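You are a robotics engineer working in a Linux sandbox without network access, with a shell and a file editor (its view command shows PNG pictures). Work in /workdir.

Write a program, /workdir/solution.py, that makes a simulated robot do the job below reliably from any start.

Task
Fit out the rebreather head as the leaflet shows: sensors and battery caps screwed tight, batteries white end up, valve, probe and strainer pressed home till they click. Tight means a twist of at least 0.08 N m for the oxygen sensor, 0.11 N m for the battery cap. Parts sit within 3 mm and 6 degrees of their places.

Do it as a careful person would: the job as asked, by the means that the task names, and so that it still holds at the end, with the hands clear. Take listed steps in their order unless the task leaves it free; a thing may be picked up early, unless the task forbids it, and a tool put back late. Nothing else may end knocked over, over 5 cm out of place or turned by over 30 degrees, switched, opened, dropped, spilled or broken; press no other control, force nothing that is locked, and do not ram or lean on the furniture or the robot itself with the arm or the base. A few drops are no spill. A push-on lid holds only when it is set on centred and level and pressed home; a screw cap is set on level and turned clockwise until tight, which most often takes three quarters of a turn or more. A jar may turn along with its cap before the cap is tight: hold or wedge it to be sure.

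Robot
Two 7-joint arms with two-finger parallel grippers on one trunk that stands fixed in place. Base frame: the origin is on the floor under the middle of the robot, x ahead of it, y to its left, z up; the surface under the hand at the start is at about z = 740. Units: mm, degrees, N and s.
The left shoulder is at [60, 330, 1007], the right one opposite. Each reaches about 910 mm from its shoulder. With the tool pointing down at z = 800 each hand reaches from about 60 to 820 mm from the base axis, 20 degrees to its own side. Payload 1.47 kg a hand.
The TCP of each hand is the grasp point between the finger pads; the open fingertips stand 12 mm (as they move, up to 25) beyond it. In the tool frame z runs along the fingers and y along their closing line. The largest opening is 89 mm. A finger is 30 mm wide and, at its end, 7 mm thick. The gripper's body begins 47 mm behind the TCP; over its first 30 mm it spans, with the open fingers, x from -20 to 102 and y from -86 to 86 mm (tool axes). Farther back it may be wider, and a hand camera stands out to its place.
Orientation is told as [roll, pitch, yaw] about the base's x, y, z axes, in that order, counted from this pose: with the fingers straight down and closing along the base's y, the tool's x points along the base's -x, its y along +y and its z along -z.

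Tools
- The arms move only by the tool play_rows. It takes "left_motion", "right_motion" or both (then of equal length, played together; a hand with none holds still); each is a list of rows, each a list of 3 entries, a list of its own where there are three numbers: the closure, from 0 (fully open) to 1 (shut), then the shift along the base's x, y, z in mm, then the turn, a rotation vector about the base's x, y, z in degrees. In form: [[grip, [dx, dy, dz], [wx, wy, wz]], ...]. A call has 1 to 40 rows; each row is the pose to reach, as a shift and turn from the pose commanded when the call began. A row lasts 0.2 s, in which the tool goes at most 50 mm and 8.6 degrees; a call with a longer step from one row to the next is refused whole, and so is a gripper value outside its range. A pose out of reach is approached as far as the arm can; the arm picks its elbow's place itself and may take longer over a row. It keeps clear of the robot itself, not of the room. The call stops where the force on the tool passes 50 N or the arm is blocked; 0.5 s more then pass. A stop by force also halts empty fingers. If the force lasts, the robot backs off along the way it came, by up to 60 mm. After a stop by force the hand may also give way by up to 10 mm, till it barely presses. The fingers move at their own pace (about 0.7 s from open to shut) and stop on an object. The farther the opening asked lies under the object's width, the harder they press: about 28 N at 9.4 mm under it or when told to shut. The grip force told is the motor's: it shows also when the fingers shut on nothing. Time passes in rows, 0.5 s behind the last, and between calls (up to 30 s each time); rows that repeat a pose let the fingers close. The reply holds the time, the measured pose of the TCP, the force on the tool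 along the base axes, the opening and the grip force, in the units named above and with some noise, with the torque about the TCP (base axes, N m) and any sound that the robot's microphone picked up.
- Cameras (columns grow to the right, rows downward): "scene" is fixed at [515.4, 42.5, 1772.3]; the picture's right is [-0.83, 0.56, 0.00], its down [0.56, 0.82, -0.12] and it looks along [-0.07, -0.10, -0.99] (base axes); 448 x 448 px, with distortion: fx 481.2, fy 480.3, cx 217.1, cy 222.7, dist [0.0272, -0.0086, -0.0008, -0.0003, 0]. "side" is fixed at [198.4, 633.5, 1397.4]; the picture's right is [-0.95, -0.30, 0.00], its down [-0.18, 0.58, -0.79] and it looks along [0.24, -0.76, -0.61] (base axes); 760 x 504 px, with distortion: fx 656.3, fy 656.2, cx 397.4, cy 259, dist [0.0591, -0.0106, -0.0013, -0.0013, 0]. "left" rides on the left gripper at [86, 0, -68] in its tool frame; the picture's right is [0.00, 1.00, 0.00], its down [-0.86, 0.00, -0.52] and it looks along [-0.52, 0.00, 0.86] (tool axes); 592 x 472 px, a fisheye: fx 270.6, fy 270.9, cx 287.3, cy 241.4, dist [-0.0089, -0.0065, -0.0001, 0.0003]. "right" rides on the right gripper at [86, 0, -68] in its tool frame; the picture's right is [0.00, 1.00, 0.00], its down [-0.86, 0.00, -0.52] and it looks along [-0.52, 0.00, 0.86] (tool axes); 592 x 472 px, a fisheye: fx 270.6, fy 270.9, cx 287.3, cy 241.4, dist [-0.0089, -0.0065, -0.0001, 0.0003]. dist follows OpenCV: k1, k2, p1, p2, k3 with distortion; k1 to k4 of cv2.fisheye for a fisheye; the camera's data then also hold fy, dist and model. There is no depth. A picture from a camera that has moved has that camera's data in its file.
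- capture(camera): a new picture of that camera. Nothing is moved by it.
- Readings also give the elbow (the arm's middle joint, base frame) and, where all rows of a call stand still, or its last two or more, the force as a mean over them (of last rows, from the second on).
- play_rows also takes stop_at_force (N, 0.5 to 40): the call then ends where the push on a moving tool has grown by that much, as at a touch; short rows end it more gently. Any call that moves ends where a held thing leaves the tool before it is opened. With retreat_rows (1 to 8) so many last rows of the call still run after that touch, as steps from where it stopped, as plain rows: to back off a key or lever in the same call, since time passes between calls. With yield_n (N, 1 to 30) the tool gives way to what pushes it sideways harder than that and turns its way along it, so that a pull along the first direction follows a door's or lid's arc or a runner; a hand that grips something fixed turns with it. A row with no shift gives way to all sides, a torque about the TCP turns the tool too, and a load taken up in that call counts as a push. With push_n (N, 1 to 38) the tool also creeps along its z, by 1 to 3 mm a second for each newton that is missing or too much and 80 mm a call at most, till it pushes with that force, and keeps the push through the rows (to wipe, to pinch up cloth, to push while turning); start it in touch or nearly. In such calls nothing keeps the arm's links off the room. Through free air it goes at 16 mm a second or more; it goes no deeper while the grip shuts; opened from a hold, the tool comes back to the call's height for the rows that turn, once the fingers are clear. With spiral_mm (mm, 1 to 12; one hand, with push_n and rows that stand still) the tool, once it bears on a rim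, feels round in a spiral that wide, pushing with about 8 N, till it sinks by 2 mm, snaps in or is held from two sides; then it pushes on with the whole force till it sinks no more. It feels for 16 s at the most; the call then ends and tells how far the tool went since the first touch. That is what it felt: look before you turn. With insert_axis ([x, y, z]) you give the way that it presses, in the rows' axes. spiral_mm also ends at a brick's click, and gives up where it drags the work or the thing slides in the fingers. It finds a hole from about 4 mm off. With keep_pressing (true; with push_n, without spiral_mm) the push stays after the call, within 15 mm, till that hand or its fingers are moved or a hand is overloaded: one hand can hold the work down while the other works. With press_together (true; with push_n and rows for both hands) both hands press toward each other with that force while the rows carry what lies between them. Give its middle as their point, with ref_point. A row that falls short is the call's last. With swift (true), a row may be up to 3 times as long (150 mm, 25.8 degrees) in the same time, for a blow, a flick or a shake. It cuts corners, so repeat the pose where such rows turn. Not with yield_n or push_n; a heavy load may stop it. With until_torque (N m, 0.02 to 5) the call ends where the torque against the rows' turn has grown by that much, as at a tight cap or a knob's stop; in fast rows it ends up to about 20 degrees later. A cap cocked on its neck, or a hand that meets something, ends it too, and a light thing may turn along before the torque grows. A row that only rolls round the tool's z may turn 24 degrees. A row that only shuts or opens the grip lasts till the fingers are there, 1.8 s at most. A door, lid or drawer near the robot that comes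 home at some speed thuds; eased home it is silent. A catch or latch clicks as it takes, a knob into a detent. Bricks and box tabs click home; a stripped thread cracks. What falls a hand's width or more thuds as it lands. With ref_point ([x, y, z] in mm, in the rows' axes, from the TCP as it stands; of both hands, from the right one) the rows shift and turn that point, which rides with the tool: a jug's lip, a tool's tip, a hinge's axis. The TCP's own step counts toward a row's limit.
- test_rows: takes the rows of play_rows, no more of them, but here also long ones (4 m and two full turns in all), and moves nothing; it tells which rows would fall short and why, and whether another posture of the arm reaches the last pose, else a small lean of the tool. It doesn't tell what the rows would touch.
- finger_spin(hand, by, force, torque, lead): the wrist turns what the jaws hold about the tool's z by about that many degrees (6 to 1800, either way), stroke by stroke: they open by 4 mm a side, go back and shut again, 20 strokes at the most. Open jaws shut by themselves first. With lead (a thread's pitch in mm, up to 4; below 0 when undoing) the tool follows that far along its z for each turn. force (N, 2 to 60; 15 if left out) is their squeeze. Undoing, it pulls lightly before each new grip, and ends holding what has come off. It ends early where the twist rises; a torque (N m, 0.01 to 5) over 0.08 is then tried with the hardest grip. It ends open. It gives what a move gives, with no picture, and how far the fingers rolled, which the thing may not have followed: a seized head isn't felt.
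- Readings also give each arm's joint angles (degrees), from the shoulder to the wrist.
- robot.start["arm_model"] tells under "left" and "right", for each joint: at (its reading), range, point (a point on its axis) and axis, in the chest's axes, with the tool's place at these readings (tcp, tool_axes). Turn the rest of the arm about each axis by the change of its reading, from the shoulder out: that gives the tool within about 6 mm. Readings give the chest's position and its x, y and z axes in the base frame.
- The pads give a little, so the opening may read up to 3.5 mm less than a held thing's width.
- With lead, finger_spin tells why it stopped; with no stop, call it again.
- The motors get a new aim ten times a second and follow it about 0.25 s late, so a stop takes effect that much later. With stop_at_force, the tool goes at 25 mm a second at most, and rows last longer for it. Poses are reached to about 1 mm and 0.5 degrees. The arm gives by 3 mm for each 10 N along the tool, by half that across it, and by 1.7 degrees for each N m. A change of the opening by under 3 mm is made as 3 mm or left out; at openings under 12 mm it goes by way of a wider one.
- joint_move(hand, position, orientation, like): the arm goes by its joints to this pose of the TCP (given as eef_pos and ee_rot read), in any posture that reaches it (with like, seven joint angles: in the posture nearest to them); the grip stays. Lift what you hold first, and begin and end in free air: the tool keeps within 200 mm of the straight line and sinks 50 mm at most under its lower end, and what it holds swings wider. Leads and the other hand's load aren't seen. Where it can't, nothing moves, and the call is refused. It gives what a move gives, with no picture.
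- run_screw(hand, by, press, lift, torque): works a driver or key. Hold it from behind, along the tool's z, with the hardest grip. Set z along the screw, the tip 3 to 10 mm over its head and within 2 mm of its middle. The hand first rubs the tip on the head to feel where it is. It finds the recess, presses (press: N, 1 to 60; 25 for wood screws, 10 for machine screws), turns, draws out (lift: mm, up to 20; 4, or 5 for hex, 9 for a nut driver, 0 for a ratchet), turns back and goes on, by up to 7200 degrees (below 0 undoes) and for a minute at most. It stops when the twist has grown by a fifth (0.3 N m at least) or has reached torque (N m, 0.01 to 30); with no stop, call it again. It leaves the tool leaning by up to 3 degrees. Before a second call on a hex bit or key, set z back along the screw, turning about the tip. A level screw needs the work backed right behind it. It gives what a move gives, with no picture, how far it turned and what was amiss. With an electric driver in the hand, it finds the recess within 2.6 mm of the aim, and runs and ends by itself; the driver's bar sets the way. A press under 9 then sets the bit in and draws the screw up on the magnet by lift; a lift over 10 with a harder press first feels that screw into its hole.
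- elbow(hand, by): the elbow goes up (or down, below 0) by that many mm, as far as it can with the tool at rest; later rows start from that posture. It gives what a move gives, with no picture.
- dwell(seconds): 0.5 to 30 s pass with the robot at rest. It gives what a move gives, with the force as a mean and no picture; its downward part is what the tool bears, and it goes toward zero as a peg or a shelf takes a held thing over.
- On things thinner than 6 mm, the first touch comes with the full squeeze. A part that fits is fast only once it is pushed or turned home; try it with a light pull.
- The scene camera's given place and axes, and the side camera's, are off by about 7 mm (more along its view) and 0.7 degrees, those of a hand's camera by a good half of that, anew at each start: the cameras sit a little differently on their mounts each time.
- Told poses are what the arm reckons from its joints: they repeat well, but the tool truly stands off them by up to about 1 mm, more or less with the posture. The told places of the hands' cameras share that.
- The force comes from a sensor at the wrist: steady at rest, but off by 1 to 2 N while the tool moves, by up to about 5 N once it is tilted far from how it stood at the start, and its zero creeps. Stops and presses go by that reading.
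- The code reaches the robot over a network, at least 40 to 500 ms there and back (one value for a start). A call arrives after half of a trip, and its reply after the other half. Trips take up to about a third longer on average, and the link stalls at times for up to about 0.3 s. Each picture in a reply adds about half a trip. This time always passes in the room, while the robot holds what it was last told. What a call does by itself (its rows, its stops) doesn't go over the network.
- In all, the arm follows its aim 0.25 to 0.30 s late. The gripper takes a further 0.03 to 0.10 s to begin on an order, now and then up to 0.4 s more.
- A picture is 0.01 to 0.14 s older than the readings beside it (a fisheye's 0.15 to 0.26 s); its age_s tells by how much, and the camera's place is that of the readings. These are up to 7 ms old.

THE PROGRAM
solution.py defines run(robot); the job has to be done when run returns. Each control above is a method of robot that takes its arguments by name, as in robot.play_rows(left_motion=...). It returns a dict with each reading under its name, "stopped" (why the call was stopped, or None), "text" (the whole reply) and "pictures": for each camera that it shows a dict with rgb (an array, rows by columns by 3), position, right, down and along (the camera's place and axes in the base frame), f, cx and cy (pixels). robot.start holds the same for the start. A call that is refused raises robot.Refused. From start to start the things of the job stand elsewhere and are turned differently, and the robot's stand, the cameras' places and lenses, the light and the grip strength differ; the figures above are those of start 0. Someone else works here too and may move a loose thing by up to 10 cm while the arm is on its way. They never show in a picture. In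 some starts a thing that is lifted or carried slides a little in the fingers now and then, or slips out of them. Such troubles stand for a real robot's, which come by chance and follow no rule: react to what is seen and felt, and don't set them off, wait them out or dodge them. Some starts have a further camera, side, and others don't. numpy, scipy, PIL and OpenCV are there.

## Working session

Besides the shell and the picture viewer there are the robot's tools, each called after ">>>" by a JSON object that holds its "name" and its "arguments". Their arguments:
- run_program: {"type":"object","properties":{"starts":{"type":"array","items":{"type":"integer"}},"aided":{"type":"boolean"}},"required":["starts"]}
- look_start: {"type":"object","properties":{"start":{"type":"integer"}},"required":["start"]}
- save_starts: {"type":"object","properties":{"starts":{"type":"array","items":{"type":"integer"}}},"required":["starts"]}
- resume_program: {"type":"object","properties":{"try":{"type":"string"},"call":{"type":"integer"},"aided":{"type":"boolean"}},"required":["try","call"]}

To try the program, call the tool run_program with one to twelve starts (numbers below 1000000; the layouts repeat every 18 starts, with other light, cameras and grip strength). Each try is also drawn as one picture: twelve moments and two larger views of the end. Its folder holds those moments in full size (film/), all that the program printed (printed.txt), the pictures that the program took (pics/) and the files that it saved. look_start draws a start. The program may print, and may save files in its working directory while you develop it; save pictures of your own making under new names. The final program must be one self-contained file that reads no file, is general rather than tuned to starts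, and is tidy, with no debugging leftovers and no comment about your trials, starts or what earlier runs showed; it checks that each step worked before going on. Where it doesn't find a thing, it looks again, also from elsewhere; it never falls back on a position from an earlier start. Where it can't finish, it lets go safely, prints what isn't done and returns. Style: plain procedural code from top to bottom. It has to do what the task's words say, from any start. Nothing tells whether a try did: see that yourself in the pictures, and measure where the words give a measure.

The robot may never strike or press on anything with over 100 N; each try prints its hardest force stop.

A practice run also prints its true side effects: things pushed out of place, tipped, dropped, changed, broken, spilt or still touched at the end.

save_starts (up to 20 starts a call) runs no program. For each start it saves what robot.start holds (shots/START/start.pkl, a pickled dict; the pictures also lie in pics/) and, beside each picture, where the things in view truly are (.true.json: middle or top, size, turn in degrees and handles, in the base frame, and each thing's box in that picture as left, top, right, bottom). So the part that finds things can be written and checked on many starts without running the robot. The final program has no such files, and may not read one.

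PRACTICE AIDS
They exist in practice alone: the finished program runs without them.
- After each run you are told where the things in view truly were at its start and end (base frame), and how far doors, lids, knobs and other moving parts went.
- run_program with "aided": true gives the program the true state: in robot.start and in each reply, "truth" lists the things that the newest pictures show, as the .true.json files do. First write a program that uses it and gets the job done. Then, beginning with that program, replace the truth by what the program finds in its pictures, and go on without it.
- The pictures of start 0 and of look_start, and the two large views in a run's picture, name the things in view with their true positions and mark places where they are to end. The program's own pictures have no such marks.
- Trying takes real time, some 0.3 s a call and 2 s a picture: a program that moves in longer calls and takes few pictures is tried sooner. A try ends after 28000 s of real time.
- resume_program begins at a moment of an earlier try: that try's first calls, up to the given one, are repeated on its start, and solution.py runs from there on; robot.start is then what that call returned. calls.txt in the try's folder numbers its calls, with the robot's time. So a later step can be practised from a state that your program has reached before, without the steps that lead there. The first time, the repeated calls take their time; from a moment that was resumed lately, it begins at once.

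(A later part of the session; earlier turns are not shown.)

```bash
cd /workdir && cat src/a_base* src/b_data* src/c_shapes* src/d_motion*
```

```text
"""Fits out the rebreather head in the order of its leaflet.

The hand cameras are calibrated on the head itself. Each part is found by its colour and its
outline, taken by the top (a lying one by way of the other hand), set into its socket under a
force guard, and then screwed tight or pressed home. All poses are (position, axes) pairs.
"""

import functools
import itertools

import cv2
import numpy as np
from scipy.spatial.transform import Rotation

HANDS = ("left", "right")
SIDE = {"left": 1, "right": -1}
AHEAD, LEFT, UP = np.eye(3)
TOOL_DOWN = np.diag([-1.0, 1.0, -1.0])
FULL_OPENING = 88.8

world = {}


class Setback(Exception):
    """A step did not go as it should."""


def unit(v):
    v = np.asarray(v, float)
    return v / (np.linalg.norm(v, axis=-1, keepdims=True) + 1e-12)


def length(v):
    return np.linalg.norm(v, axis=-1)


def dot(a, b):
    return np.sum(a * b, axis=-1, keepdims=True)


def across(v, axis):
    """The part of v that is square to a unit axis."""
    return v - axis * dot(v, axis)


def angle(a, b):
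    return np.degrees(np.arccos(np.clip(dot(unit(a), unit(b))[..., 0], -1, 1)))


def turn(vector):
    """Rotation matrix of a rotation vector in degrees."""
    return Rotation.from_rotvec(np.array(vector, float), degrees=True).as_matrix()


def turn_vector(matrix):
    return Rotation.from_matrix(matrix).as_rotvec(degrees=True)


def swing(a, b):
    """Shortest rotation vector that takes direction a to direction b."""
    return unit(np.cross(a, b)) * angle(a, b)


def frame(z, x):
    """Axes with the given z, and x as near as possible to the given one."""
    z = unit(z)
    x = unit(across(np.asarray(x, float), z))
    return np.stack([x, np.cross(z, x), z], axis=-1)


def heading(degrees):
    a = np.radians(degrees)
    return np.stack([np.cos(a), np.sin(a), np.zeros_like(a)], axis=-1)


def spread(low, high, step):
    """The middles of equal pieces of a range."""
    count = max(1, round((high - low) / step))
    return low + (np.arange(count) + 0.5) * (high - low) / count


def marks(low, high, step):
    """Evenly spaced values from one end of a range to the other."""
    return np.linspace(low, high, int(np.ceil((high - low) / step)) + 1)


def grid(xs, ys, zs):
    return np.stack(np.meshgrid(xs, ys, zs), axis=-1).reshape(-1, 3).astype(float)


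def placed(points, position, axes):
    """Points of a body in the outer frame, for one pose of it or for many."""
    return position[..., None, :] + points @ np.swapaxes(axes, -1, -2)


def standing(points, spot):
    """The same for a body that stands level at a spot: x, y, z and heading."""
    return spot[:3] + np.asarray(points, float) @ turn(spot[3] * UP).T


def other(hand):
    return HANDS[hand == "left"]
TABLE_Z = 740.0
BOARD_HALF, BOARD_HEIGHT = np.array([140.0, 280.0]), 11.0
BOARD_COLOUR = np.array([0.72, 0.90, 1.0])
HEAD_RADIUS, HEAD_HEIGHT = 88.0, 53.0
HEAD_ON_BOARD = np.array([25.0, 0.0, 0.0])
LEAFLET_HALF, LEAFLET_LENGTH, LEAFLET_SLOPE = 211.0, 306.0, np.array([0.5, 0.0, 0.866])

# Holders and rests in the board's frame: x, y, height over the board, radius.
HOLDERS = [(-85, y, 9, 12) for y in (125, 185, 245)] + [(-85, y, 18, 13.5) for y in (-125, -185)]
HOLDERS += [(-85, -245, 11, 10), (60, -245, 18, 8)] + [(x, y, 12, 6) for x in (-28, -2) for y in (167, 223)]

# Sockets in the head's frame: x, y, height of the rim over the table, outer and inner radius.
SOCKETS = {
    "left sensor": (-42, 56, 61, 13.7, 8.7),
    "middle sensor": (-42, 0, 61, 13.7, 8.7),
    "right sensor": (-42, -56, 61, 13.7, 8.7),
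    "valve": (66, 22, 65, 10.7, 5.5),
    "probe": (66, -24, 65, 7.8, 3.2),
    "left battery": (28, 54, 103, 11.7, 9.8),
    "right battery": (28, -54, 103, 11.7, 9.8),
    "tube": (12, 0, 67, 19.8, 15.9),
}

# Places of the parts in the leaflet's order: kind, socket, and the heights of the part's foot over
# the table when it bears on the rim, when it is set in, and when it is home.
PLACES = {
    "left sensor": ("sensor", "left sensor", 61, 56, 53),
    "middle sensor": ("sensor", "middle sensor", 61, 56, 53),
    "right sensor": ("sensor", "right sensor", 61, 56, 53),
    "contact bar": ("bar", "middle sensor", 105, 93, 93),
    "valve": ("valve", "valve", 65, 53, 53),
    "probe": ("probe", "probe", 65, 53, 53),
    "left battery": ("battery", "left battery", 103, 51, 51),
    "right battery": ("battery", "right battery", 103, 51, 51),
    "left cap": ("cap", "left battery", 103, 96, 93),
    "right cap": ("cap", "right battery", 103, 96, 93),
    "tube": ("tube", "tube", 67, 51, 51),
    "sleeve": ("sleeve", "tube", 131, 71, 71),
    "strainer": ("strainer", "tube", 131, 119, 119),
}
TORQUES = {"sensor": 0.17, "cap": 0.22}
THREAD_LEAD = 1.0
PRESSES = {"valve": 25, "probe": 21, "strainer": 19}

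# Round parts as stacks of cylinders from the foot up: from, to, radius, colour.
STACKS = {
    "sleeve": [(0, 36, 25, "yellow")],
    "cap": [(0, 28, 16.3, "red")],
    "probe": [(0, 12, 2.5, "steel"), (12, 49, 7.5, "orange")],
    "sensor": [(0, 8.3, 7.8, "white"), (8.3, 31, 14.6, "white"), (31, 41, 14.2, "teal"), (41, 52, 2.8, "brass")],
    "strainer": [(0, 17, 19, "blue")],
    "battery": [(0, 55, 9, "blue"), (55, 65, 9, "white")],
    "valve": [(0, 12, 5, "brass"), (12, 20, 10.4, "brass"), (20, 49.7, 12.3, "dark"), (49.7, 53, 4.6, "brass")],
    "tube": [(0, 16, 15, "grey"), (16, 20, 21, "grey"), (20, 80, 15, "grey")],
}
BAR_HALF = np.array([12.0, 70.0, 5.0])

# Radius of the opening in the foot and in the top.
BORES = {"cap": (12.5, 0), "tube": (12, 12), "sleeve": (16, 16), "strainer": (15.5, 0)}

# The colour that gives a part away, and how far over the foot it lies; the plainest come first.
KEY_COLOURS = {
    "bar": ("green", 5),
    "sleeve": ("yellow", 18),
    "cap": ("red", 14),
    "probe": ("orange", 30),
    "sensor": ("teal", 37),
    "strainer": ("blue", 8),
    "battery": ("blue", 27),
    "valve": ("brass", 14),
    "tube": ("grey", 40),
}

# Where the fingers take a part: from, to, its width there, and how far they reach over its top.
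GRIPS = {
    "sensor": (8, 41, 29, 11),
    "bar": (0, 10, 24, 8),
    "valve": (20, 50, 25, 12),
    "probe": (12, 49, 15, 13),
    "battery": (0, 65, 18, 11),
    "cap": (0, 28, 33, 12),
    "tube": (20, 80, 30, 18),
    "sleeve": (0, 36, 50, 11),
    "strainer": (0, 17, 38, 11),
}

# Where the fingers take a part by its thin end: the middle of the pads, and the width there.
STUBS = {"sensor": (59.5, 5.4), "probe": (-5.5, 5), "valve": (-5.5, 10)}

# Ranges of hue, saturation and brightness in a picture that is balanced on the board.
COLOURS = {
    "green": ((135, 162), (0.3, 1), (0.15, 2)),
    "yellow": ((42, 62), (0.5, 1), (0.25, 3)),
    "brass": ((38, 64), (0.3, 1), (0.25, 3)),
    "orange": ((14, 32), (0.5, 1), (0.4, 3)),
    "red": ((-12, 8), (0.45, 1), (0.12, 3)),
    "teal": ((174, 192), (0.44, 1), (0.2, 2)),
    "blue": ((212, 238), (0.42, 1), (0.2, 3)),
    "board": ((194, 208), (0.22, 0.36), (0.7, 1.4)),
    "grey": ((207, 225), (0.145, 0.23), (0.45, 0.9)),
    "dark": ((-180, 180), (0, 0.35), (0, 0.55)),
    "white": ((-180, 180), (0, 0.14), (0.8, 3)),
    "steel": ((-180, 180), (0, 0.2), (0, 3)),
}

# Outline of a finger as its camera sees it, from the tip of the pad: start, end, outward direction.
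FINGER_EDGES = [
    ((-10, 0, -2.2), (10, 0, -2.2), (0, 0, 1)),
    ((-14.5, 0, -24), (-14.5, 0, -7), (0, -1, 0)),
    ((15, 3.0, -2.0), (15, 5.5, -2.0), (0, 0, 1)),
    ((15, 7.5, -13), (15, 7.5, -4), (0, 1, 0)),
]

APPROACH, TAKING_GAP, RELEASE_GAP = 45, 16, 7
ATTEMPTS = 6

# Where the cameras look from, ahead of the head and to either side of it.
SURVEY = [(-50, 130), (110, 170), (20, 340)]
SECOND_SURVEY = [(-100, 150), (-80, 320), (150, 330), (40, 120)]
# Shapes of the parts, the head and the hand


def height(kind):
    return 2 * BAR_HALF[2] if kind == "bar" else STACKS[kind][-1][1]


def middle(part):
    return part["position"] + part["axes"][:, 2] * height(part["kind"]) / 2


def in_base(part, position, axes):
    """A part given in some frame, brought out of it."""
    return dict(part, position=position + axes @ part["position"], axes=axes @ part["axes"])


def in_frame(part, position, axes):
    return dict(part, position=(part["position"] - position) @ axes, axes=axes.T @ part["axes"])


def at_place(place, level):
    """The part of a place with its foot at a height over the table."""
    kind, socket = PLACES[place][:2]
    head = world["head"]
    return dict(kind=kind, position=standing([*SOCKETS[socket][:2], level], head), axes=turn(head[3] * UP))


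def fitted_parts():
    return [at_place(place, level) for place, level in world["fitted"].items()]


def held_parts():
    return [in_base(part, *tool(hand)) for hand, part in world["held"].items()]


def stack_skin(stack, bores, step):
    """Patches of a stack's surface, as rows of point, normal, area and colour."""
    rows = []
    radii = [bores[0]] + [section[2] for section in stack] + [bores[1]]
    for i, (low, high, radius, colour) in enumerate(stack):
        bands = spread(low, high, step)
        rings = [(z, radius, 0, (high - low) / len(bands)) for z in bands]
        for z, inner, facing in ((low, radii[i], -1), (high, radii[i + 2], 1)):
            if inner < radius - 1:
                bands = spread(inner, radius, step)
                rings += [(z, r, facing, (radius - inner) / len(bands)) for r in bands]
        for z, r, facing, breadth in rings:
            spokes = heading(spread(0, 360, min(np.degrees(step / r), 60)) + 7 * z)
            area = 2 * np.pi * r * breadth / len(spokes)
            rows += [(r * s + z * UP, facing * UP if facing else s, area, colour) for s in spokes]
    return rows


@functools.cache
def skin(kind, step=7.0):
    """Points, normals, areas and colours of a part's surface in its own frame."""
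    if kind != "bar":
        rows = stack_skin(STACKS[kind], BORES.get(kind, (0, 0)), step)
    else:
        rows = []
        for i, sign in itertools.product(range(3), (-1, 1)):
            spans = [[sign * h] if j == i else spread(-h, h, step) for j, h in enumerate(BAR_HALF)]
            rows += [(p + BAR_HALF[2] * UP, sign * np.eye(3)[i], step**2, "green") for p in grid(*spans)]
    return [np.array(column) for column in zip(*rows)]


@functools.cache
def cylinder_shell(low, high, radius):
    """Points close together on the wall and the top of a cylinder."""
    rings = [(z, radius) for z in marks(low, high, 5)] + [(high, r) for r in np.arange(radius - 6, 0, -6)]
    return np.concatenate([r * heading(spread(0, 360, min(230 / r, 60))) + z * UP for z, r in rings])


def box_shell(low, high, step):
    points = grid(*(marks(a, b, step) for a, b in zip(low, high)))
    return points[(np.isclose(points, low) | np.isclose(points, high)).any(axis=1)]


def shell(part):
    """Points close together on a part's surface."""
    if part["kind"] == "bar":
        points = box_shell(-BAR_HALF, BAR_HALF, 4) + BAR_HALF[2] * UP
    else:
        points = np.concatenate([cylinder_shell(*section[:3]) for section in STACKS[part["kind"]]])
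    return placed(points, part["position"], part["axes"])


def solids(parts, head=True):
    """The given parts and the head as stacks of cylinders, each with its pose."""
    found = []
    for part in parts:
        if part["kind"] == "bar":
            lengthwise = frame(part["axes"][:, 1], part["axes"][:, 0])
            found += [([(-70, 70, 7)], middle(part) + x * part["axes"][:, 0], lengthwise) for x in (-6, 6)]
        else:
            found.append((STACKS[part["kind"]], part["position"], part["axes"]))
    if head:
        found.append(([(BOARD_HEIGHT, HEAD_HEIGHT, HEAD_RADIUS)], world["head"][:3], np.eye(3)))
        for name, (x, y, top, outer, _) in SOCKETS.items():
            stack = [(HEAD_HEIGHT, top, outer)] + [(HEAD_HEIGHT, top - 11, 15)] * ("battery" in name)
            found.append((stack, standing([x, y, 0], world["head"]), np.eye(3)))
    return found


def distance_to(bodies, points):
    """Distance of points from the nearest of some solids; 0 inside."""
    nearest = np.full(points.shape[:-1], np.inf)
    for stack, position, axes in bodies:
        local = (points - position) @ axes
        for low, high, radius, *_ in stack:
            along = np.maximum(abs(local[..., 2] - (low + high) / 2) - (high - low) / 2, 0)
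            nearest = np.minimum(nearest, np.hypot(np.maximum(length(local[..., :2]) - radius, 0), along))
    return nearest


def pierce(stack, eye, points, shrink=0.0):
    """How far along the rays from eye to points each cylinder of a stack is met; inf if it isn't."""
    low, high, radius = (np.array([section[:3] for section in stack]) + np.array([1, -1, -1]) * shrink).T
    rays = (points - eye + 1e-9)[:, None]
    a, b = np.sum(rays[..., :2] ** 2, axis=-1), rays[..., :2] @ eye[:2]
    square = b * b - a * (eye[:2] @ eye[:2] - radius**2)
    root, ends = np.sqrt(abs(square)), np.stack([low - eye[2], high - eye[2]])[:, None] / rays[..., 2]
    enter = np.maximum((-b - root) / a, ends.min(axis=0))
    leave = np.minimum((-b + root) / a, ends.max(axis=0))
    return np.where((square > 0) & (enter < leave) & (leave > 0), enter, np.inf)


def ground(points):
    """Height of the table, the board or the head's disc under points."""
    board, head = world["board"], world["head"]
    over_board = (abs((points - board[:3]) @ turn(board[3] * UP))[..., :2] < BOARD_HALF).all(axis=-1)
    over_head = length(points[..., :2] - head[:2]) < HEAD_RADIUS - 3
    return TABLE_Z + np.where(over_head, HEAD_HEIGHT, over_board * BOARD_HEIGHT)


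@functools.cache
def rims(kind):
    """The circular edges of a round part: points, tangents, outward directions, and which are bores."""
    stack, rows = STACKS[kind], []
    for i, (low, high, radius, _) in enumerate(stack):
        for z, facing in ((low, -1), (high, 1)):
            step = radius - (stack[i + facing][2] if 0 <= i + facing < len(stack) else 0)
            for s in heading(spread(0, 360, 140 / radius)) if step >= 0 else ():
                rounding = 0.25 * (step > 1) * (s + facing * UP)
                rows.append((radius * s + z * UP - rounding, np.cross(UP, s), s + facing * UP, 0))
    for radius, z, facing in zip(BORES.get(kind, ()), (0, height(kind)), (-1, 1)):
        for s in heading(spread(0, 360, 10)) if radius else ():
            rows.append((radius * s + z * UP, np.cross(UP, s), -s, facing))
    return [np.array(column) for column in zip(*rows)]


def stack_outline(kind, eye):
    """Edges of a round part seen from eye: points, tangents, outward directions, colours in and out."""
    stack = STACKS[kind]
    points, tangents, outward, bore = rims(kind)
    facing = bore * (eye[2] - points[:, 2]) >= 0
    pieces = [(points[facing], tangents[facing], outward[facing])]
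    bearing, distance = np.degrees(np.arctan2(eye[1], eye[0])), length(eye[:2])
    for low, high, radius, _ in stack:
        if distance > 1.5 * radius:
            for s in heading(bearing + np.degrees(np.arccos(radius / distance)) * np.array([-1, 1])):
                line = radius * s + spread(low + 0.5, high - 0.5, 2.5)[:, None] * UP
                pieces.append((line, 0 * line + UP, 0 * line + s))
    points, tangents, outward = (np.concatenate(column) for column in zip(*pieces))
    beside = unit(np.cross(points - eye, tangents))
    beside *= np.sign(dot(beside, outward))
    colours = np.array([section[3] for section in stack] + [""])
    hits = [pierce(stack, eye, points + shift * beside) for shift in (-0.9, 0.9)]
    inside, outside = (colours[np.where(np.isinf(t.min(axis=1)), -1, t.argmin(axis=1))] for t in hits)
    keep = (pierce(stack, eye, points, 0.5).min(axis=1) > 1) & (inside != "")
    return points[keep], tangents[keep], beside[keep], inside[keep], outside[keep]


def bar_outline(eye):
    """The same for the contact bar: its box against the background, and its eyelets."""
    rows, centre, axes = [], BAR_HALF[2] * UP, np.eye(3)
    for i, p, q in itertools.product(range(3), (-1, 1), (-1, 1)):
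        a, b = p * axes[i - 1], q * axes[i - 2]
        if sum(normal @ (eye - centre) > abs(normal) @ BAR_HALF for normal in (a, b)) == 1:
            line = centre + (a + b) * BAR_HALF + spread(-BAR_HALF[i], BAR_HALF[i], 3)[:, None] * axes[i]
            rows += [(point, axes[i], a + b, "green", "") for point in line]
    for y, s in itertools.product((-56, 0, 56), heading(spread(0, 360, 20))):
        rows.append((2 * centre + y * LEFT + 7 * s, np.cross(UP, s), -s, "green", "brass"))
    return [np.array(column) for column in zip(*rows)]


def outline(part, eye):
    eye = (eye - part["position"]) @ part["axes"]
    points, tangents, outward, *colours = bar_outline(eye) if part["kind"] == "bar" else stack_outline(part["kind"], eye)
    return placed(points, part["position"], part["axes"]), tangents @ part["axes"].T, outward @ part["axes"].T, *colours


def fingertip(opening):
    """How far the fingertips stand beyond the TCP."""
    return np.sqrt(55**2 - (opening / 2 - 8.95) ** 2) - 30


def hand_boxes(opening):
    """The hand as boxes in the tool frame: their low and their high corners."""
    half, tip = opening / 2, fingertip(opening)
    finger = [
        ((-15.5, half, tip - 10), (15.5, half + 7.5, tip)),
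        ((-15.5, half, tip - 45), (15.5, half + 12.5, tip - 10)),
        ((-14, half, tip - 70), (14, half + 22, tip - 45)),
        ((-8, half, tip - 95), (8, 59 + 0.305 * opening, tip - 57)),
    ]
    mirrored = [((a[0], -b[1], a[2]), (b[0], -a[1], b[2])) for a, b in finger]
    body = [
        ((-29, -53, -100), (29, 53, -46)),
        ((-42, -56, -160), (42, 56, -97)),
        ((-66, -24, -122), (-29, 24, -76)),
        ((68, -19, -103), (112, 19, -61)),
        ((39, -12, -129), (84, 12, -81)),
        ((-54, -54, -290), (54, 54, -160)),
    ]
    boxes = np.array(finger + mirrored + body, float)
    return boxes[:, 0], boxes[:, 1]


@functools.cache
def hand_shell(opening):
    return np.concatenate([box_shell(low, high, 5 if high[2] > -10 else 16) for low, high in zip(*hand_boxes(opening))])


def clearance(points, poses, opening):
    """The least distance, up to 15 mm, between points and a hand at some poses."""
    low, high = hand_boxes(opening)
    local = np.concatenate([(points - position) @ axes for position, axes in poses])
    local = local[(local[:, 2] < high[0, 2] + 15) & (abs(local[:, 1]) < high[3, 1] + 15) & (abs(local[:, 0]) < 127)]
    gaps = np.maximum(np.maximum(low - local[:, None], local[:, None] - high), 0)
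    return np.sqrt(np.einsum("ijk,ijk->ij", gaps, gaps).min(initial=15**2))


def leaflet_shell():
    sheet = grid([0], marks(-LEAFLET_HALF, LEAFLET_HALF, 10), [0]) + marks(0, LEAFLET_LENGTH, 10)[:, None, None] * LEAFLET_SLOPE
    edges = grid(marks(0, 190, 10), (-LEAFLET_HALF, LEAFLET_HALF), marks(0, 260, 10))
    edges = edges[edges[:, 2] < edges[:, 0] * LEAFLET_SLOPE[2] / LEAFLET_SLOPE[0]]
    return standing(np.vstack([sheet.reshape(-1, 3), edges]), world["leaflet"]) - 3 * AHEAD


def obstacles(around, spare=None, radius=200):
    """Points on everything near a spot, except on one part."""
    parts = world["loose"] + fitted_parts()
    clouds = [shell(part) for part in parts if spare is None or (part["position"] != spare["position"]).any()]
    clouds += [cylinder_shell(*section) + position for stack, position, _ in solids([]) for section in stack]
    for x, y, top, size in HOLDERS:
        clouds.append(standing(cylinder_shell(0, top, size) + [x, y, BOARD_HEIGHT], world["board"]))
    floor = np.vstack([grid(*[marks(-span, span, span / 11)] * 2, [0]) for span in (44, 130)]) + around
    floor[:, 2] = ground(floor) - 2
    points = np.concatenate(clouds + [floor, leaflet_shell()])
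    return points[length((points - around)[:, :2]) < radius]
# Moving the arms


def listen(reply):
    world["sounds"] += [line for line in reply["text"].splitlines() if line.startswith("heard")]


def send(control, **arguments):
    """Calls a control of the robot and keeps its readings."""
    try:
        world["reading"] = getattr(world["robot"], control)(**arguments)
    except world["robot"].Refused as refusal:
        raise Setback(f"{control} was refused: {refusal}")
    world["commanded"].pop(arguments.get("hand"), None)
    listen(world["reading"])
    return world["reading"]


def tool(hand):
    """Measured position and axes of a hand's TCP."""
    reading = world["reading"]
    axes = Rotation.from_euler("xyz", reading[hand + "_ee_rot"], degrees=True).as_matrix()
    return np.array(reading[hand + "_eef_pos"]), axes @ TOOL_DOWN


def commanded(hand):
    """The pose from which a hand's next rows count."""
    return world["commanded"].get(hand) or tool(hand)


def note_arrival(hand, pose):
    """The readings scatter about the commanded pose, so they correct it only in part unless it was missed."""
    position, axes = tool(hand)
    shift, twist = position - pose[0], turn_vector(axes @ pose[1].T)
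    share = 0.3 if length(shift) < 1.3 and length(twist) < 0.8 and not world["reading"]["stopped"] else 1
    world["commanded"][hand] = pose[0] + share * shift, turn(share * twist) @ pose[1]


def width(hand):
    return world["reading"][hand + "_gripper_width"]


def joints(hand):
    return np.array(world["reading"][hand + "_joint angles"])


def arm_strain(hand, position, axes):
    """How far the arm must stretch for a pose, the wrist's twist from its middle, and its bend."""
    shoulder, z = world["shoulder"][hand], axes[..., 2]
    flange = position - 247 * z
    side = unit(across(shoulder - flange, z))
    for _ in range(3):
        line = flange + 76 * side - shoulder
        stretch = length(line)[..., None]
        ahead = (297.7**2 - 351.2**2 + stretch**2) / (2 * stretch)
        rise = np.sqrt(np.maximum(297.7**2 - ahead**2, 0)) + 77
        forearm = shoulder + ahead * unit(line) + rise * unit(across(UP, unit(line)))
        side = unit(across(forearm - flange, z))
    twist = np.degrees(np.arctan2(-dot(side, axes[..., 1]), -dot(side, axes[..., 0])))
    return stretch[..., 0], twist[..., 0], angle(flange + 76 * side - forearm, z)


def joint_senses(hand):
    """The signs with which the first joint reads a heading and the last one a twist."""
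    model = world["robot"].start["arm_model"][hand]
    return np.sign(model["axis"][0][2]), -np.sign(np.dot(model["axis"][6], np.array(model["tool_axes"])[2]))


def outward(hand, position):
    return unit(across(position - world["shoulder"][hand], UP))


def eased(hand, position, axes, limit=636):
    """The pose, leant outward as far as the arm needs to reach it."""
    for _ in range(100):
        if arm_strain(hand, position, axes)[0] <= limit:
            break
        axes = turn(0.5 * np.cross(outward(hand, position), UP)) @ axes
    return position, axes


def path(hand, start, goal, step, turn_step, unwind=False):
    """Poses on a straight line; with unwind the tool rolls the way that the wrist allows."""
    (p0, r0), (p1, r1) = start, goal
    lean = swing(r0[:, 2], r1[:, 2])
    roll = turn_vector((turn(lean) @ r0).T @ r1)[2]

    def poses(count):
        s = np.arange(count + 1)[:, None] / count
        return p0 + s * (p1 - p0), turn(s * lean) @ r0 @ turn(s * roll * UP)

    if unwind:
        twist = np.unwrap(arm_strain(hand, *poses(24))[1], period=360)
        twist += 360 * round((joint_senses(hand)[1] * joints(hand)[6] - twist[0]) / 360)
        roll += 360 * round(twist[-1] / 360)
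    count = max(length(p1 - p0) / step, (length(lean) + abs(roll)) / turn_step)
    return list(zip(*poses(int(count) + 1)))[1:]


def play(tracks, **options):
    """Plays lists of poses, one for each hand named, in as few calls as will do; returns why it was stopped."""
    count = max(len(track) for track in tracks.values())
    tracks = {hand: track + track[-1:] * (count - len(track)) for hand, track in tracks.items()}
    for first in range(0, count, 40):
        motions = {}
        for hand, track in tracks.items():
            p0, r0 = commanded(hand)
            steps = [((p - p0).tolist(), turn_vector(r @ r0.T).tolist()) for p, r in track[first : first + 40]]
            motions[hand + "_motion"] = [[world["grip"][hand], shift, twist] for shift, twist in steps]
        stopped = send("play_rows", **motions, **options)["stopped"]
        for hand, track in tracks.items():
            note_arrival(hand, track[: first + 40][-1])
        if stopped:
            break
    for hand, hold in list(world["held"].items()):
        if width(hand) < 0.2 * hold["width"] or (list(tracks) == [hand] and "left the tool" in (stopped or "")):
            raise Setback(f"the {world['held'].pop(hand)['kind']} slipped out of the {hand} hand")
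    return stopped


def move(hand, position, axes=None, step=25, rest=0, **options):
    """A straight move, with some rows at rest after it; returns why it was stopped."""
    start = commanded(hand)
    track = path(hand, start, (position, start[1] if axes is None else axes), step, 8.4)
    return play({hand: track + track[-1:] * rest}, **options)


def shift_by(hand, shift, **options):
    return move(hand, commanded(hand)[0] + shift, **options)


def stay(hand, rows, **options):
    return play({hand: [commanded(hand)] * rows}, **options)


def push(hand, depth, force):
    """Pushes down, giving way to the sides, until a force is met, and takes the load off again."""
    if not shift_by(hand, -depth * UP, step=2, stop_at_force=force, yield_n=2):
        stay(hand, 3, yield_n=1.5)


def set_opening(hand, opening, wait=True):
    """Sets the opening in mm, at once or along with the next move."""
    world["grip"][hand] = float(np.clip(1 - opening / FULL_OPENING, 0, 1))
    if wait:
        stay(hand, 1)


def flight_level():
    tops = [middle(part)[2] + height(part["kind"]) / 2 for part in world["loose"] + fitted_parts()]
    return max(tops + [TABLE_Z + SOCKETS["left battery"][2]]) + 18


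def hover(hand, position, axes):
    """A pose raised until the hand and its load clear everything, and drawn back from the leaflet."""
    level = flight_level()
    body = np.vstack([hand_shell(round(width(hand)))] + [shell(part) for h, part in world["held"].items() if h == hand])
    for _ in range(2):
        position = position + UP * max(level - position[2] - (body @ axes[2]).min(), 0)
        axes = eased(hand, position, axes, 642)[1]
    while "leaflet" in world and clearance(leaflet_shell(), [(position, axes)], 60) < 14:
        position = position + [-6, 0, 2]
    return position, axes


def route(hand, goal):
    """Poses that lead up, across and down to a goal."""
    start = tool(hand)
    above, over = hover(hand, *start), hover(hand, *goal)
    corners = [above] * (3 if length(above[0] - start[0]) > 3 else 1)
    corners += [hover(hand, *pose) for pose in path(hand, above, over, 55, 17, unwind=True)]
    corners += [over] * (2 if length(over[0] - goal[0]) > 3 else 0) + [goal] * 4
    return [pose for a, b in zip([start] + corners, corners) for pose in path(hand, a, b, 60, 20)]


def arrived(hand, goal):
    position, axes = tool(hand)
    return length(position - goal[0]) < 4 and length(turn_vector(axes @ goal[1].T)) < 2.5


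def reset_posture(hand, goal):
    """Goes to a pose over the goal by the joints, with the elbow up and the wrist unwound."""
    move(hand, *hover(hand, *tool(hand)))
    position, axes = hover(hand, *goal)
    position, axes = eased(hand, position + 45 * UP, axes)
    move(hand, *eased(hand, tool(hand)[0] + 45 * UP, tool(hand)[1]))
    x, y, _ = outward(hand, position - 247 * axes[:, 2])
    first, last = joint_senses(hand)
    like = [first * np.degrees(np.arctan2(y, x)), 20, 0, 80, 0, 80, last * float(arm_strain(hand, position, axes)[1])]
    orientation = Rotation.from_matrix(axes @ TOOL_DOWN).as_euler("xyz", degrees=True)
    try:
        send("joint_move", hand=hand, position=position.tolist(), orientation=orientation.tolist(), like=[float(a) for a in like])
    except Setback:
        send("elbow", hand=hand, by=150)


def travel(goals):
    """Takes each hand named over everything to its goal, where it comes to rest."""
    play({hand: route(hand, goal) for hand, goal in goals.items()}, swift=True)
    for hand, goal in goals.items():
        if not arrived(hand, goal) or abs(joints(hand)[2]) > 80:
            reset_posture(hand, goal)
            play({hand: route(hand, goal)}, swift=True)
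        if not arrived(hand, goal):
            raise Setback(f"the {hand} hand did not get where it was sent")


def outward_pose(hand, position, lean=0.0):
    """A pose with the camera on the far side and the fingers leant outward."""
    ahead = outward(hand, position)
    return eased(hand, position, turn(lean * np.cross(ahead, UP)) @ frame(-UP, ahead))


def rest_pose(hand):
    return outward_pose(hand, world["shoulder"][hand] + [310, 170 * SIDE[hand], -10])
```

```bash
cd /workdir && cat src/e_camera* src/f_scene*
```

```text
# Pictures


def aim(view):
    """Sets a view's camera pose from the tool's pose and the camera's mounting."""
    position, axes = view["tool"]
    offset, tilt = world["mount"][view["hand"]]
    shift = world["calibration"][view["hand"]]
    view["eye"] = position + axes @ (offset + tilt @ shift[:3])
    view["axes"] = axes @ tilt @ turn(shift[3:])
    return view


def make_view(hand, picture):
    view = dict(picture, hand=hand, tool=tool(hand), width=width(hand), maps={})
    view["image"] = cv2.GaussianBlur(picture["rgb"].astype(np.float32), (0, 0), 0.6)
    return aim(view)


def look(hand):
    reply = world["robot"].capture(camera=hand)
    listen(reply)
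    return make_view(hand, reply["pictures"][hand])


def project(view, points):
    local = (points - view["eye"]) @ view["axes"]
    x, y, z = local[..., 0], local[..., 1], local[..., 2]
    k = view["dist"]
    radius = np.hypot(x, y) + 1e-9
    t = np.arctan2(radius, z)
    t2 = t * t
    scale = t * (1 + t2 * (k[0] + t2 * (k[1] + t2 * (k[2] + t2 * k[3])))) / radius
    return np.stack([view["f"] * x * scale + view["cx"], view["fy"] * y * scale + view["cy"]], axis=-1)


def sample(image, pixels, method=cv2.INTER_LINEAR):
    """Image values at any array of pixels; 0 outside the image."""
    flat = pixels.reshape(-1, 2).astype(np.float32)
    table = np.resize(flat, (len(flat) // 1024 + 1, 1024, 2))
    values = cv2.remap(image, table, None, method).reshape(-1, *image.shape[2:])
    return values[: len(flat)].reshape(pixels.shape[:-1] + image.shape[2:])


def in_picture(view, points):
    pixels = project(view, points)
    rows, columns = view["image"].shape[:2]
    inside = (pixels > 6).all(-1) & (pixels < [columns - 6, rows - 6]).all(-1)
    return inside & (angle(points - view["eye"], view["axes"][:, 2]) < 59)


def behind_hand(view, points):
    """Which points a hand hides from its own camera."""
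    position, axes = view["tool"]
    eye = (view["eye"] - position) @ axes
    rays = ((points - view["eye"]) @ axes + 1e-9)[..., None, :]
    low, high = (corner[:9] for corner in hand_boxes(view["width"]))
    near, far = (low - eye) / rays, (high - eye) / rays
    enter, leave = np.minimum(near, far).max(axis=-1), np.maximum(near, far).min(axis=-1)
    return ((enter < leave) & (enter < 1) & (leave > 0)).any(axis=-1)


def visible(view, points, bodies=()):
    """Which points a view shows, past its own hand and the given solids."""
    shown = in_picture(view, points) & ~behind_hand(view, points)
    for stack, position, axes in bodies:
        hits = pierce(stack, (view["eye"] - position) @ axes, (points - position) @ axes, 0.4)
        shown &= hits.min(axis=1) > 0.998
    return shown


def set_gain(hand, views):
    """Balances a camera on the board."""
    spots = grid(marks(-120, 120, 12), marks(-264, 264, 12), [BOARD_HEIGHT])
    spots = standing(spots[abs(spots[:, 1]) > 120], world["board"])
    values = [sample(view["image"], project(view, spots[visible(view, spots)])) for view in views]
    world["gain"][hand] = BOARD_COLOUR / np.median(np.concatenate(values), axis=0)


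def balanced(view):
    """Hue, saturation and brightness of a view, with the board as the measure of white and of light."""
    hsv = cv2.cvtColor(view["image"] * world["gain"][view["hand"]].astype(np.float32), cv2.COLOR_RGB2HSV)
    hues, saturations = COLOURS["board"][:2]
    board = (abs(hsv[..., 0] - np.mean(hues)) < 9) & (abs(hsv[..., 1] - np.mean(saturations)) < 0.08)
    board &= hsv[..., 2] > 0.5
    hsv[..., 2] /= np.median(hsv[..., 2][board]) if board.sum() > 3000 else 1
    return cv2.split(hsv)


def colour_map(view, colour):
    """How well each pixel matches a colour, from 0 to 1; for "light", the logarithm of its brightness."""
    maps = view["maps"]
    if colour == "light":
        maps[colour] = maps[colour] if colour in maps else np.log(view["image"] @ np.float32([0.6, 0.4, 0]) + 10)
    elif colour not in maps:
        maps["hsv"] = maps.get("hsv") or balanced(view)
        maps[colour] = np.float32(1)
        for values, (low, high), soft in zip(maps["hsv"], COLOURS[colour], (6, 0.06, 0.1)):
            off = (values - (low + high) / 2 + 180) % 360 - 180
            maps[colour] = maps[colour] * np.clip(1 + ((high - low) / 2 - abs(off)) / soft, 0, 1)
    return maps[colour]


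def colour_match(view, colours, pixels):
    """How well pixels match the colours named for their first axis."""
    match = np.zeros(pixels.shape[:-1], np.float32)
    for colour in np.unique(colours):
        match[colours == colour] = sample(colour_map(view, colour), pixels[colours == colour])
    return match


def edge_errors(view, points, tangents, outward, reach, strength):
    """Looks across each projected edge point for the edge in the picture.

    strength turns the pixels along the search lines into edge strengths. Returns the points, their
    errors in pixels, how these change with the points' positions, and the strengths found.
    """
    pixels = project(view, points)
    slope = np.stack([project(view, points + 0.1 * e) - pixels for e in np.eye(3)], axis=-1) * 10
    along = unit(np.einsum("nij,nj->ni", slope, tangents))
    normal = along[:, ::-1] * [1, -1]
    normal *= np.where(dot(normal, np.einsum("nij,nj->ni", slope, outward)) < 0, -1, 1)
    steps = np.arange(-reach - 2.5, reach + 2.6, 0.5)
    lines = pixels[:, None] + steps[:, None] * normal[:, None]
    values = sum(sample(view["image"], lines + s * along[:, None], cv2.INTER_CUBIC) for s in (-0.7, 0.7))
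    found, weights = strength((values[:, 5:-3] - values[:, 3:-5]) / 2, lines)
    steps = steps[4:-4]
    peaks = (found[:, 1:-1] >= found[:, :-2]) & (found[:, 1:-1] > found[:, 2:])
    ranked = peaks * (found * weights)[:, 1:-1] / (1 + (steps[1:-1] / reach) ** 2)
    best, rows = np.argmax(ranked, axis=1) + 1, np.arange(len(points))
    a, b, c = (found[rows, best + i] for i in (-1, 0, 1))
    errors = steps[best] + 0.25 * np.clip((a - c) / np.minimum(a - 2 * b + c, -1e-6), -1, 1)
    strengths = (found * weights)[rows, best] * (ranked.max(axis=1) > 0)
    return points, errors, np.einsum("ni,nij->nj", normal, slope), strengths


def brightening(signs):
    """Edge strength for edges that get brighter (1) or darker (-1) outward."""
    return lambda change, lines: (change @ [0.6, 0.4, 0.0] * np.reshape(signs, (-1, 1)), 1)


def trust(errors, strengths, reach):
    """Weights of edge points: strong ones that agree with the model count."""
    return np.sqrt(np.clip((strengths - 2) / 8, 0, 1)) / (1 + (2 * errors / reach) ** 2)


def outline_errors(view, part, bodies, reach):
    """Edge errors along the visible outline of a part."""
    edges = outline(part, view["eye"])
    shown = visible(view, edges[0], bodies)
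    points, tangents, outward, inside, outside = (column[shown] for column in edges)

    def strength(change, lines):
        match = colour_match(view, inside, lines)
        within, beyond = (match[:, :-8] + match[:, 1:-7]) / 2, (match[:, 8:] + match[:, 7:-1]) / 2
        border = (0.3 + 1.7 * within) * (1 - 0.8 * beyond)
        return length(change), np.where((inside != outside)[:, None], border, 0.8)

    return edge_errors(view, points, tangents, outward, reach, strength)


def ring_points(names, radius, count):
    spokes = heading(spread(0, 360, 360 / count))
    rings = [np.array(SOCKETS[name][:3]) + spokes * radius(*SOCKETS[name][3:]) for name in names]
    return np.reshape(rings, (-1, 3)), np.tile(spokes, (len(names), 1))


def open_sockets():
    return [name for name in SOCKETS if name not in world["fitted"]]


def ring_errors(view, head, bodies, reach):
    """Edge errors on the rims of the open sockets."""
    outer, spokes = ring_points(open_sockets(), lambda outer, inner: outer, 24)
    inner = ring_points(open_sockets(), lambda outer, inner: inner, 24)[0]
    points = standing(np.vstack([outer, inner]), head)
    shown = visible(view, points, bodies)
    spokes = (np.vstack([spokes, spokes]) @ turn(head[3] * UP).T)[shown]
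    signs = np.repeat([-1, 1], len(outer))[shown]
    return edge_errors(view, points[shown], np.cross(UP, spokes), spokes, reach, brightening(signs))


def finger_errors(view, reach):
    """Edge errors on the outline of the hand's own fingers."""
    tip = np.array([0, view["width"] / 2, fingertip(view["width"])])
    pieces = []
    for side, (start, end, outward) in itertools.product((-1, 1), FINGER_EDGES):
        line = np.linspace(start, end, 10) + tip
        pieces.append(np.stack([line, 0 * line + unit(line[-1] - line[0]), 0 * line + outward]) * [1, side, 1])
    position, axes = view["tool"]
    points, tangents, outward = np.concatenate(pieces, axis=1) @ axes.T
    return edge_errors(view, points + position, tangents, outward, reach, brightening(1))


def solve(rows, values):
    return np.linalg.lstsq(np.vstack(rows), np.concatenate(values), rcond=None)[0]


def agreement(errors, strengths):
    """The share of edge points at which the picture has an edge."""
    return np.sum(np.clip(strengths / 6, 0, 1) * (abs(errors) < 1.1)) / (len(errors) + 10)
# Finding the head, the board and the leaflet


def search(views, clues, guess, spans, step, headings):
    """The spot near a guess at which a body's clues show best, and how well.

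    A clue is a colour, points that have it, partners that haven't, and the most a pair may count.
    """
    shifts = grid(marks(-spans[0], spans[0], step), marks(-spans[1], spans[1], step), [0])[:, None]
    best = (-np.inf, guess)
    for degrees in headings:
        spot, scores = guess + [0, 0, 0, degrees], 0
        for view, (colour, *pair, most) in itertools.product(views, clues):
            points, partners = (standing(p, spot) + shifts for p in pair)
            image = colour_map(view, colour)
            contrast = sample(image, project(view, points)) - sample(image, project(view, partners))
            shown = in_picture(view, points) & in_picture(view, partners)
            scores = scores + (np.clip(contrast / most, -1, 1) * shown).sum(axis=1)
        if scores.max() > best[0]:
            best = (scores.max(), spot + np.append(shifts[scores.argmax()], 0))
    return best[1], best[0] / len(views) / sum(len(clue[1]) for clue in clues)


def head_clues():
    """The bright rims of the open sockets, and the colours of the parts that are in place."""
    names = [name for name in open_sockets() if "battery" not in name]
    rims_and_beside = (lambda outer, inner: (outer + inner) / 2, lambda outer, inner: outer + 3.5)
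    clues = [("light", *(ring_points(names, radius, 8)[0] for radius in rims_and_beside), 0.4)] if names else []
    spokes = heading(spread(0, 360, 45))
    for place, level in world["fitted"].items():
        kind, socket = PLACES[place][:2]
        if kind in ("sensor", "probe", "cap", "strainer"):
            top, radius = np.array([*SOCKETS[socket][:2], level + GRIPS[kind][1]]), GRIPS[kind][2] / 2
            clues.append((KEY_COLOURS[kind][0], top + (radius - 3) * spokes, top + (radius + 4) * spokes, 1))
    return clues


def find_disc(views):
    """Finds the head anywhere on the table as a dark disc."""
    spokes = heading(spread(0, 360, 20))
    clues = [("light", a * spokes + z * UP, b * spokes + HEAD_HEIGHT * UP, 0.6) for a, b, z in ((98, 80, 53), (135, 55, 11))]
    world["head"] = search(views, clues, np.array([600, 0, TABLE_Z, 0]), (260, 360), 8, [0])[0]


def find_sockets(view):
    """Finds just where the head is and how it is turned, in a view from above it."""
    spot = search([view], head_clues(), world["head"], (45, 45), 2.5, np.arange(-180, 180, 4))[0]
    world["head"], score = search([view], head_clues(), spot, (4, 4), 1, marks(-3, 3, 1))
    return score


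def find_board(views):
    edges = [(x, y, BOARD_HEIGHT) for x in (-140, 140) for y in marks(-260, 260, 40)]
    edges = np.array(edges + [(x, y, BOARD_HEIGHT) for x in marks(-120, 120, 30) for y in (-280, 280)])
    outward = (abs(edges) == [140, 280, 0]) * np.sign(edges)
    for margin, span, step in ((10, 110, 7), (3, 8, 1.5)):
        clue = ("board", edges - margin * outward, edges + margin * outward, 0.8)
        world["board"] = search(views, [clue], world["board"], (span, span), step, marks(-margin, margin, margin / 3))[0]


def find_leaflet(views):
    """Finds the foot of the leaflet, which stands behind the board, by its white margin."""
    foot, side = grid([0], marks(-190, 190, 20), [0]) + 4 * LEAFLET_SLOPE, marks(20, 270, 18)[:, None] * LEAFLET_SLOPE
    edges = np.vstack([foot, side + LEAFLET_HALF * LEFT, side - LEAFLET_HALF * LEFT])
    outward = np.vstack([0 * foot - LEAFLET_SLOPE, 0 * side + LEFT, 0 * side - LEFT])
    spot = np.append(standing([195, 0, 0], world["board"]), world["board"][3])
    for margin, spans, step, turns in ((6, (50, 160), 5, marks(-15, 15, 2.5)), (3, (7, 7), 1.5, marks(-2, 2, 1))):
        clue = ("light", edges - margin * outward, edges + margin * outward, 0.15)
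        spot = search(views, [clue], spot, spans, step, turns)[0]
    world["leaflet"] = spot


def calibrate(hand, views):
    """Fits a hand camera's mounting, and the head's spot, to views of the head and the fingers."""
    correction = world["calibration"][hand] = np.zeros(6)
    for reach in (24, 24, 16, 8):
        rows, values = [np.eye(3) / 4], [-correction[:3] / 4]
        for view in map(aim, views):
            _, errors, slopes, found = finger_errors(view, reach)
            weight = trust(errors, found, reach)
            rows.append(-slopes @ view["axes"] * weight[:, None])
            values.append(errors * weight)
        correction[:3] += solve(rows, values)
    seen = np.array([search([aim(view)], head_clues(), world["head"], (12, 12), 1.5, (-2, 0, 2))[0] for view in views])
    head = np.median(seen, axis=0)
    drift = seen[:, :3] - head[:3]
    leeway = np.concatenate([[4, 4, 4, 0.4, 0.4, 0.4], [99, 99, 1, 99], np.full(drift.size, 0.4)])
    for reach in (4, 4, 3, 3, 2, 2):
        state = np.concatenate([correction, [0, 0, head[2] - TABLE_Z, 0], drift.ravel()])
        rows, values, matched = [np.diag(1 / leeway)], [-state / leeway], []
        for i, view in enumerate(map(aim, views)):
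            rings = ring_errors(view, head + np.append(drift[i], 0), (), reach)
            for on_rings, (points, errors, slopes, found) in ((True, rings), (False, finger_errors(view, reach))):
                row = np.zeros((len(points), len(leeway)))
                row[:, :3] = -slopes @ view["axes"]
                row[:, 3:6] = np.radians(np.cross(slopes, points - view["eye"]) @ view["axes"])
                if on_rings:
                    row[:, 6:9] = row[:, 10 + 3 * i : 13 + 3 * i] = slopes
                    row[:, 9] = np.radians(np.cross(points - head[:3], slopes)[:, 2])
                    matched.append(agreement(errors, found))
                weight = trust(errors, found, reach)
                rows.append(row * weight[:, None])
                values.append(errors * weight)
        change = solve(rows, values)
        correction += change[:6]
        head, drift = head + change[6:10], drift + change[10:].reshape(-1, 3)
    world["head"] = head
    return min(matched)


def fit_head(view, reaches):
    """Fits the head, with the parts that are in place, to one view; returns how well it agrees."""
    leeway = np.array([20, 20, 0.7, 20])
    for reach in reaches:
        head, parts, held = world["head"], fitted_parts(), solids(held_parts(), head=False)
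        bodies = solids(parts) + held
        pieces = [ring_errors(view, head, bodies, reach)]
        pieces += [outline_errors(view, part, solids(parts[:i] + parts[i + 1 :]) + held, reach) for i, part in enumerate(parts)]
        points, errors, slopes, found = (np.concatenate(column) for column in zip(*pieces))
        weight = trust(errors, found, reach) * np.where(np.arange(len(points)) < len(pieces[0][0]), 1, 0.5)
        rows = np.column_stack([slopes, np.radians(np.cross(points - head[:3], slopes)[:, 2])]) * weight[:, None]
        world["head"] = head + solve([rows, np.diag(1 / leeway)], [errors * weight, [0, 0, TABLE_Z - head[2], 0] / leeway])
    return agreement(errors, found)


def track_head(view):
    """Follows the head, which is loose and may have slid."""
    before = world["head"]
    if fit_head(view, (4, 3, 2, 2)) < 0.5:
        world["head"] = search([view], head_clues(), before, (20, 20), 1.5, marks(-8, 8, 2))[0]
        if fit_head(view, (5, 4, 3, 2, 2)) < 0.4:
            world["head"] = before
            raise Setback("the head is not where it was")
```

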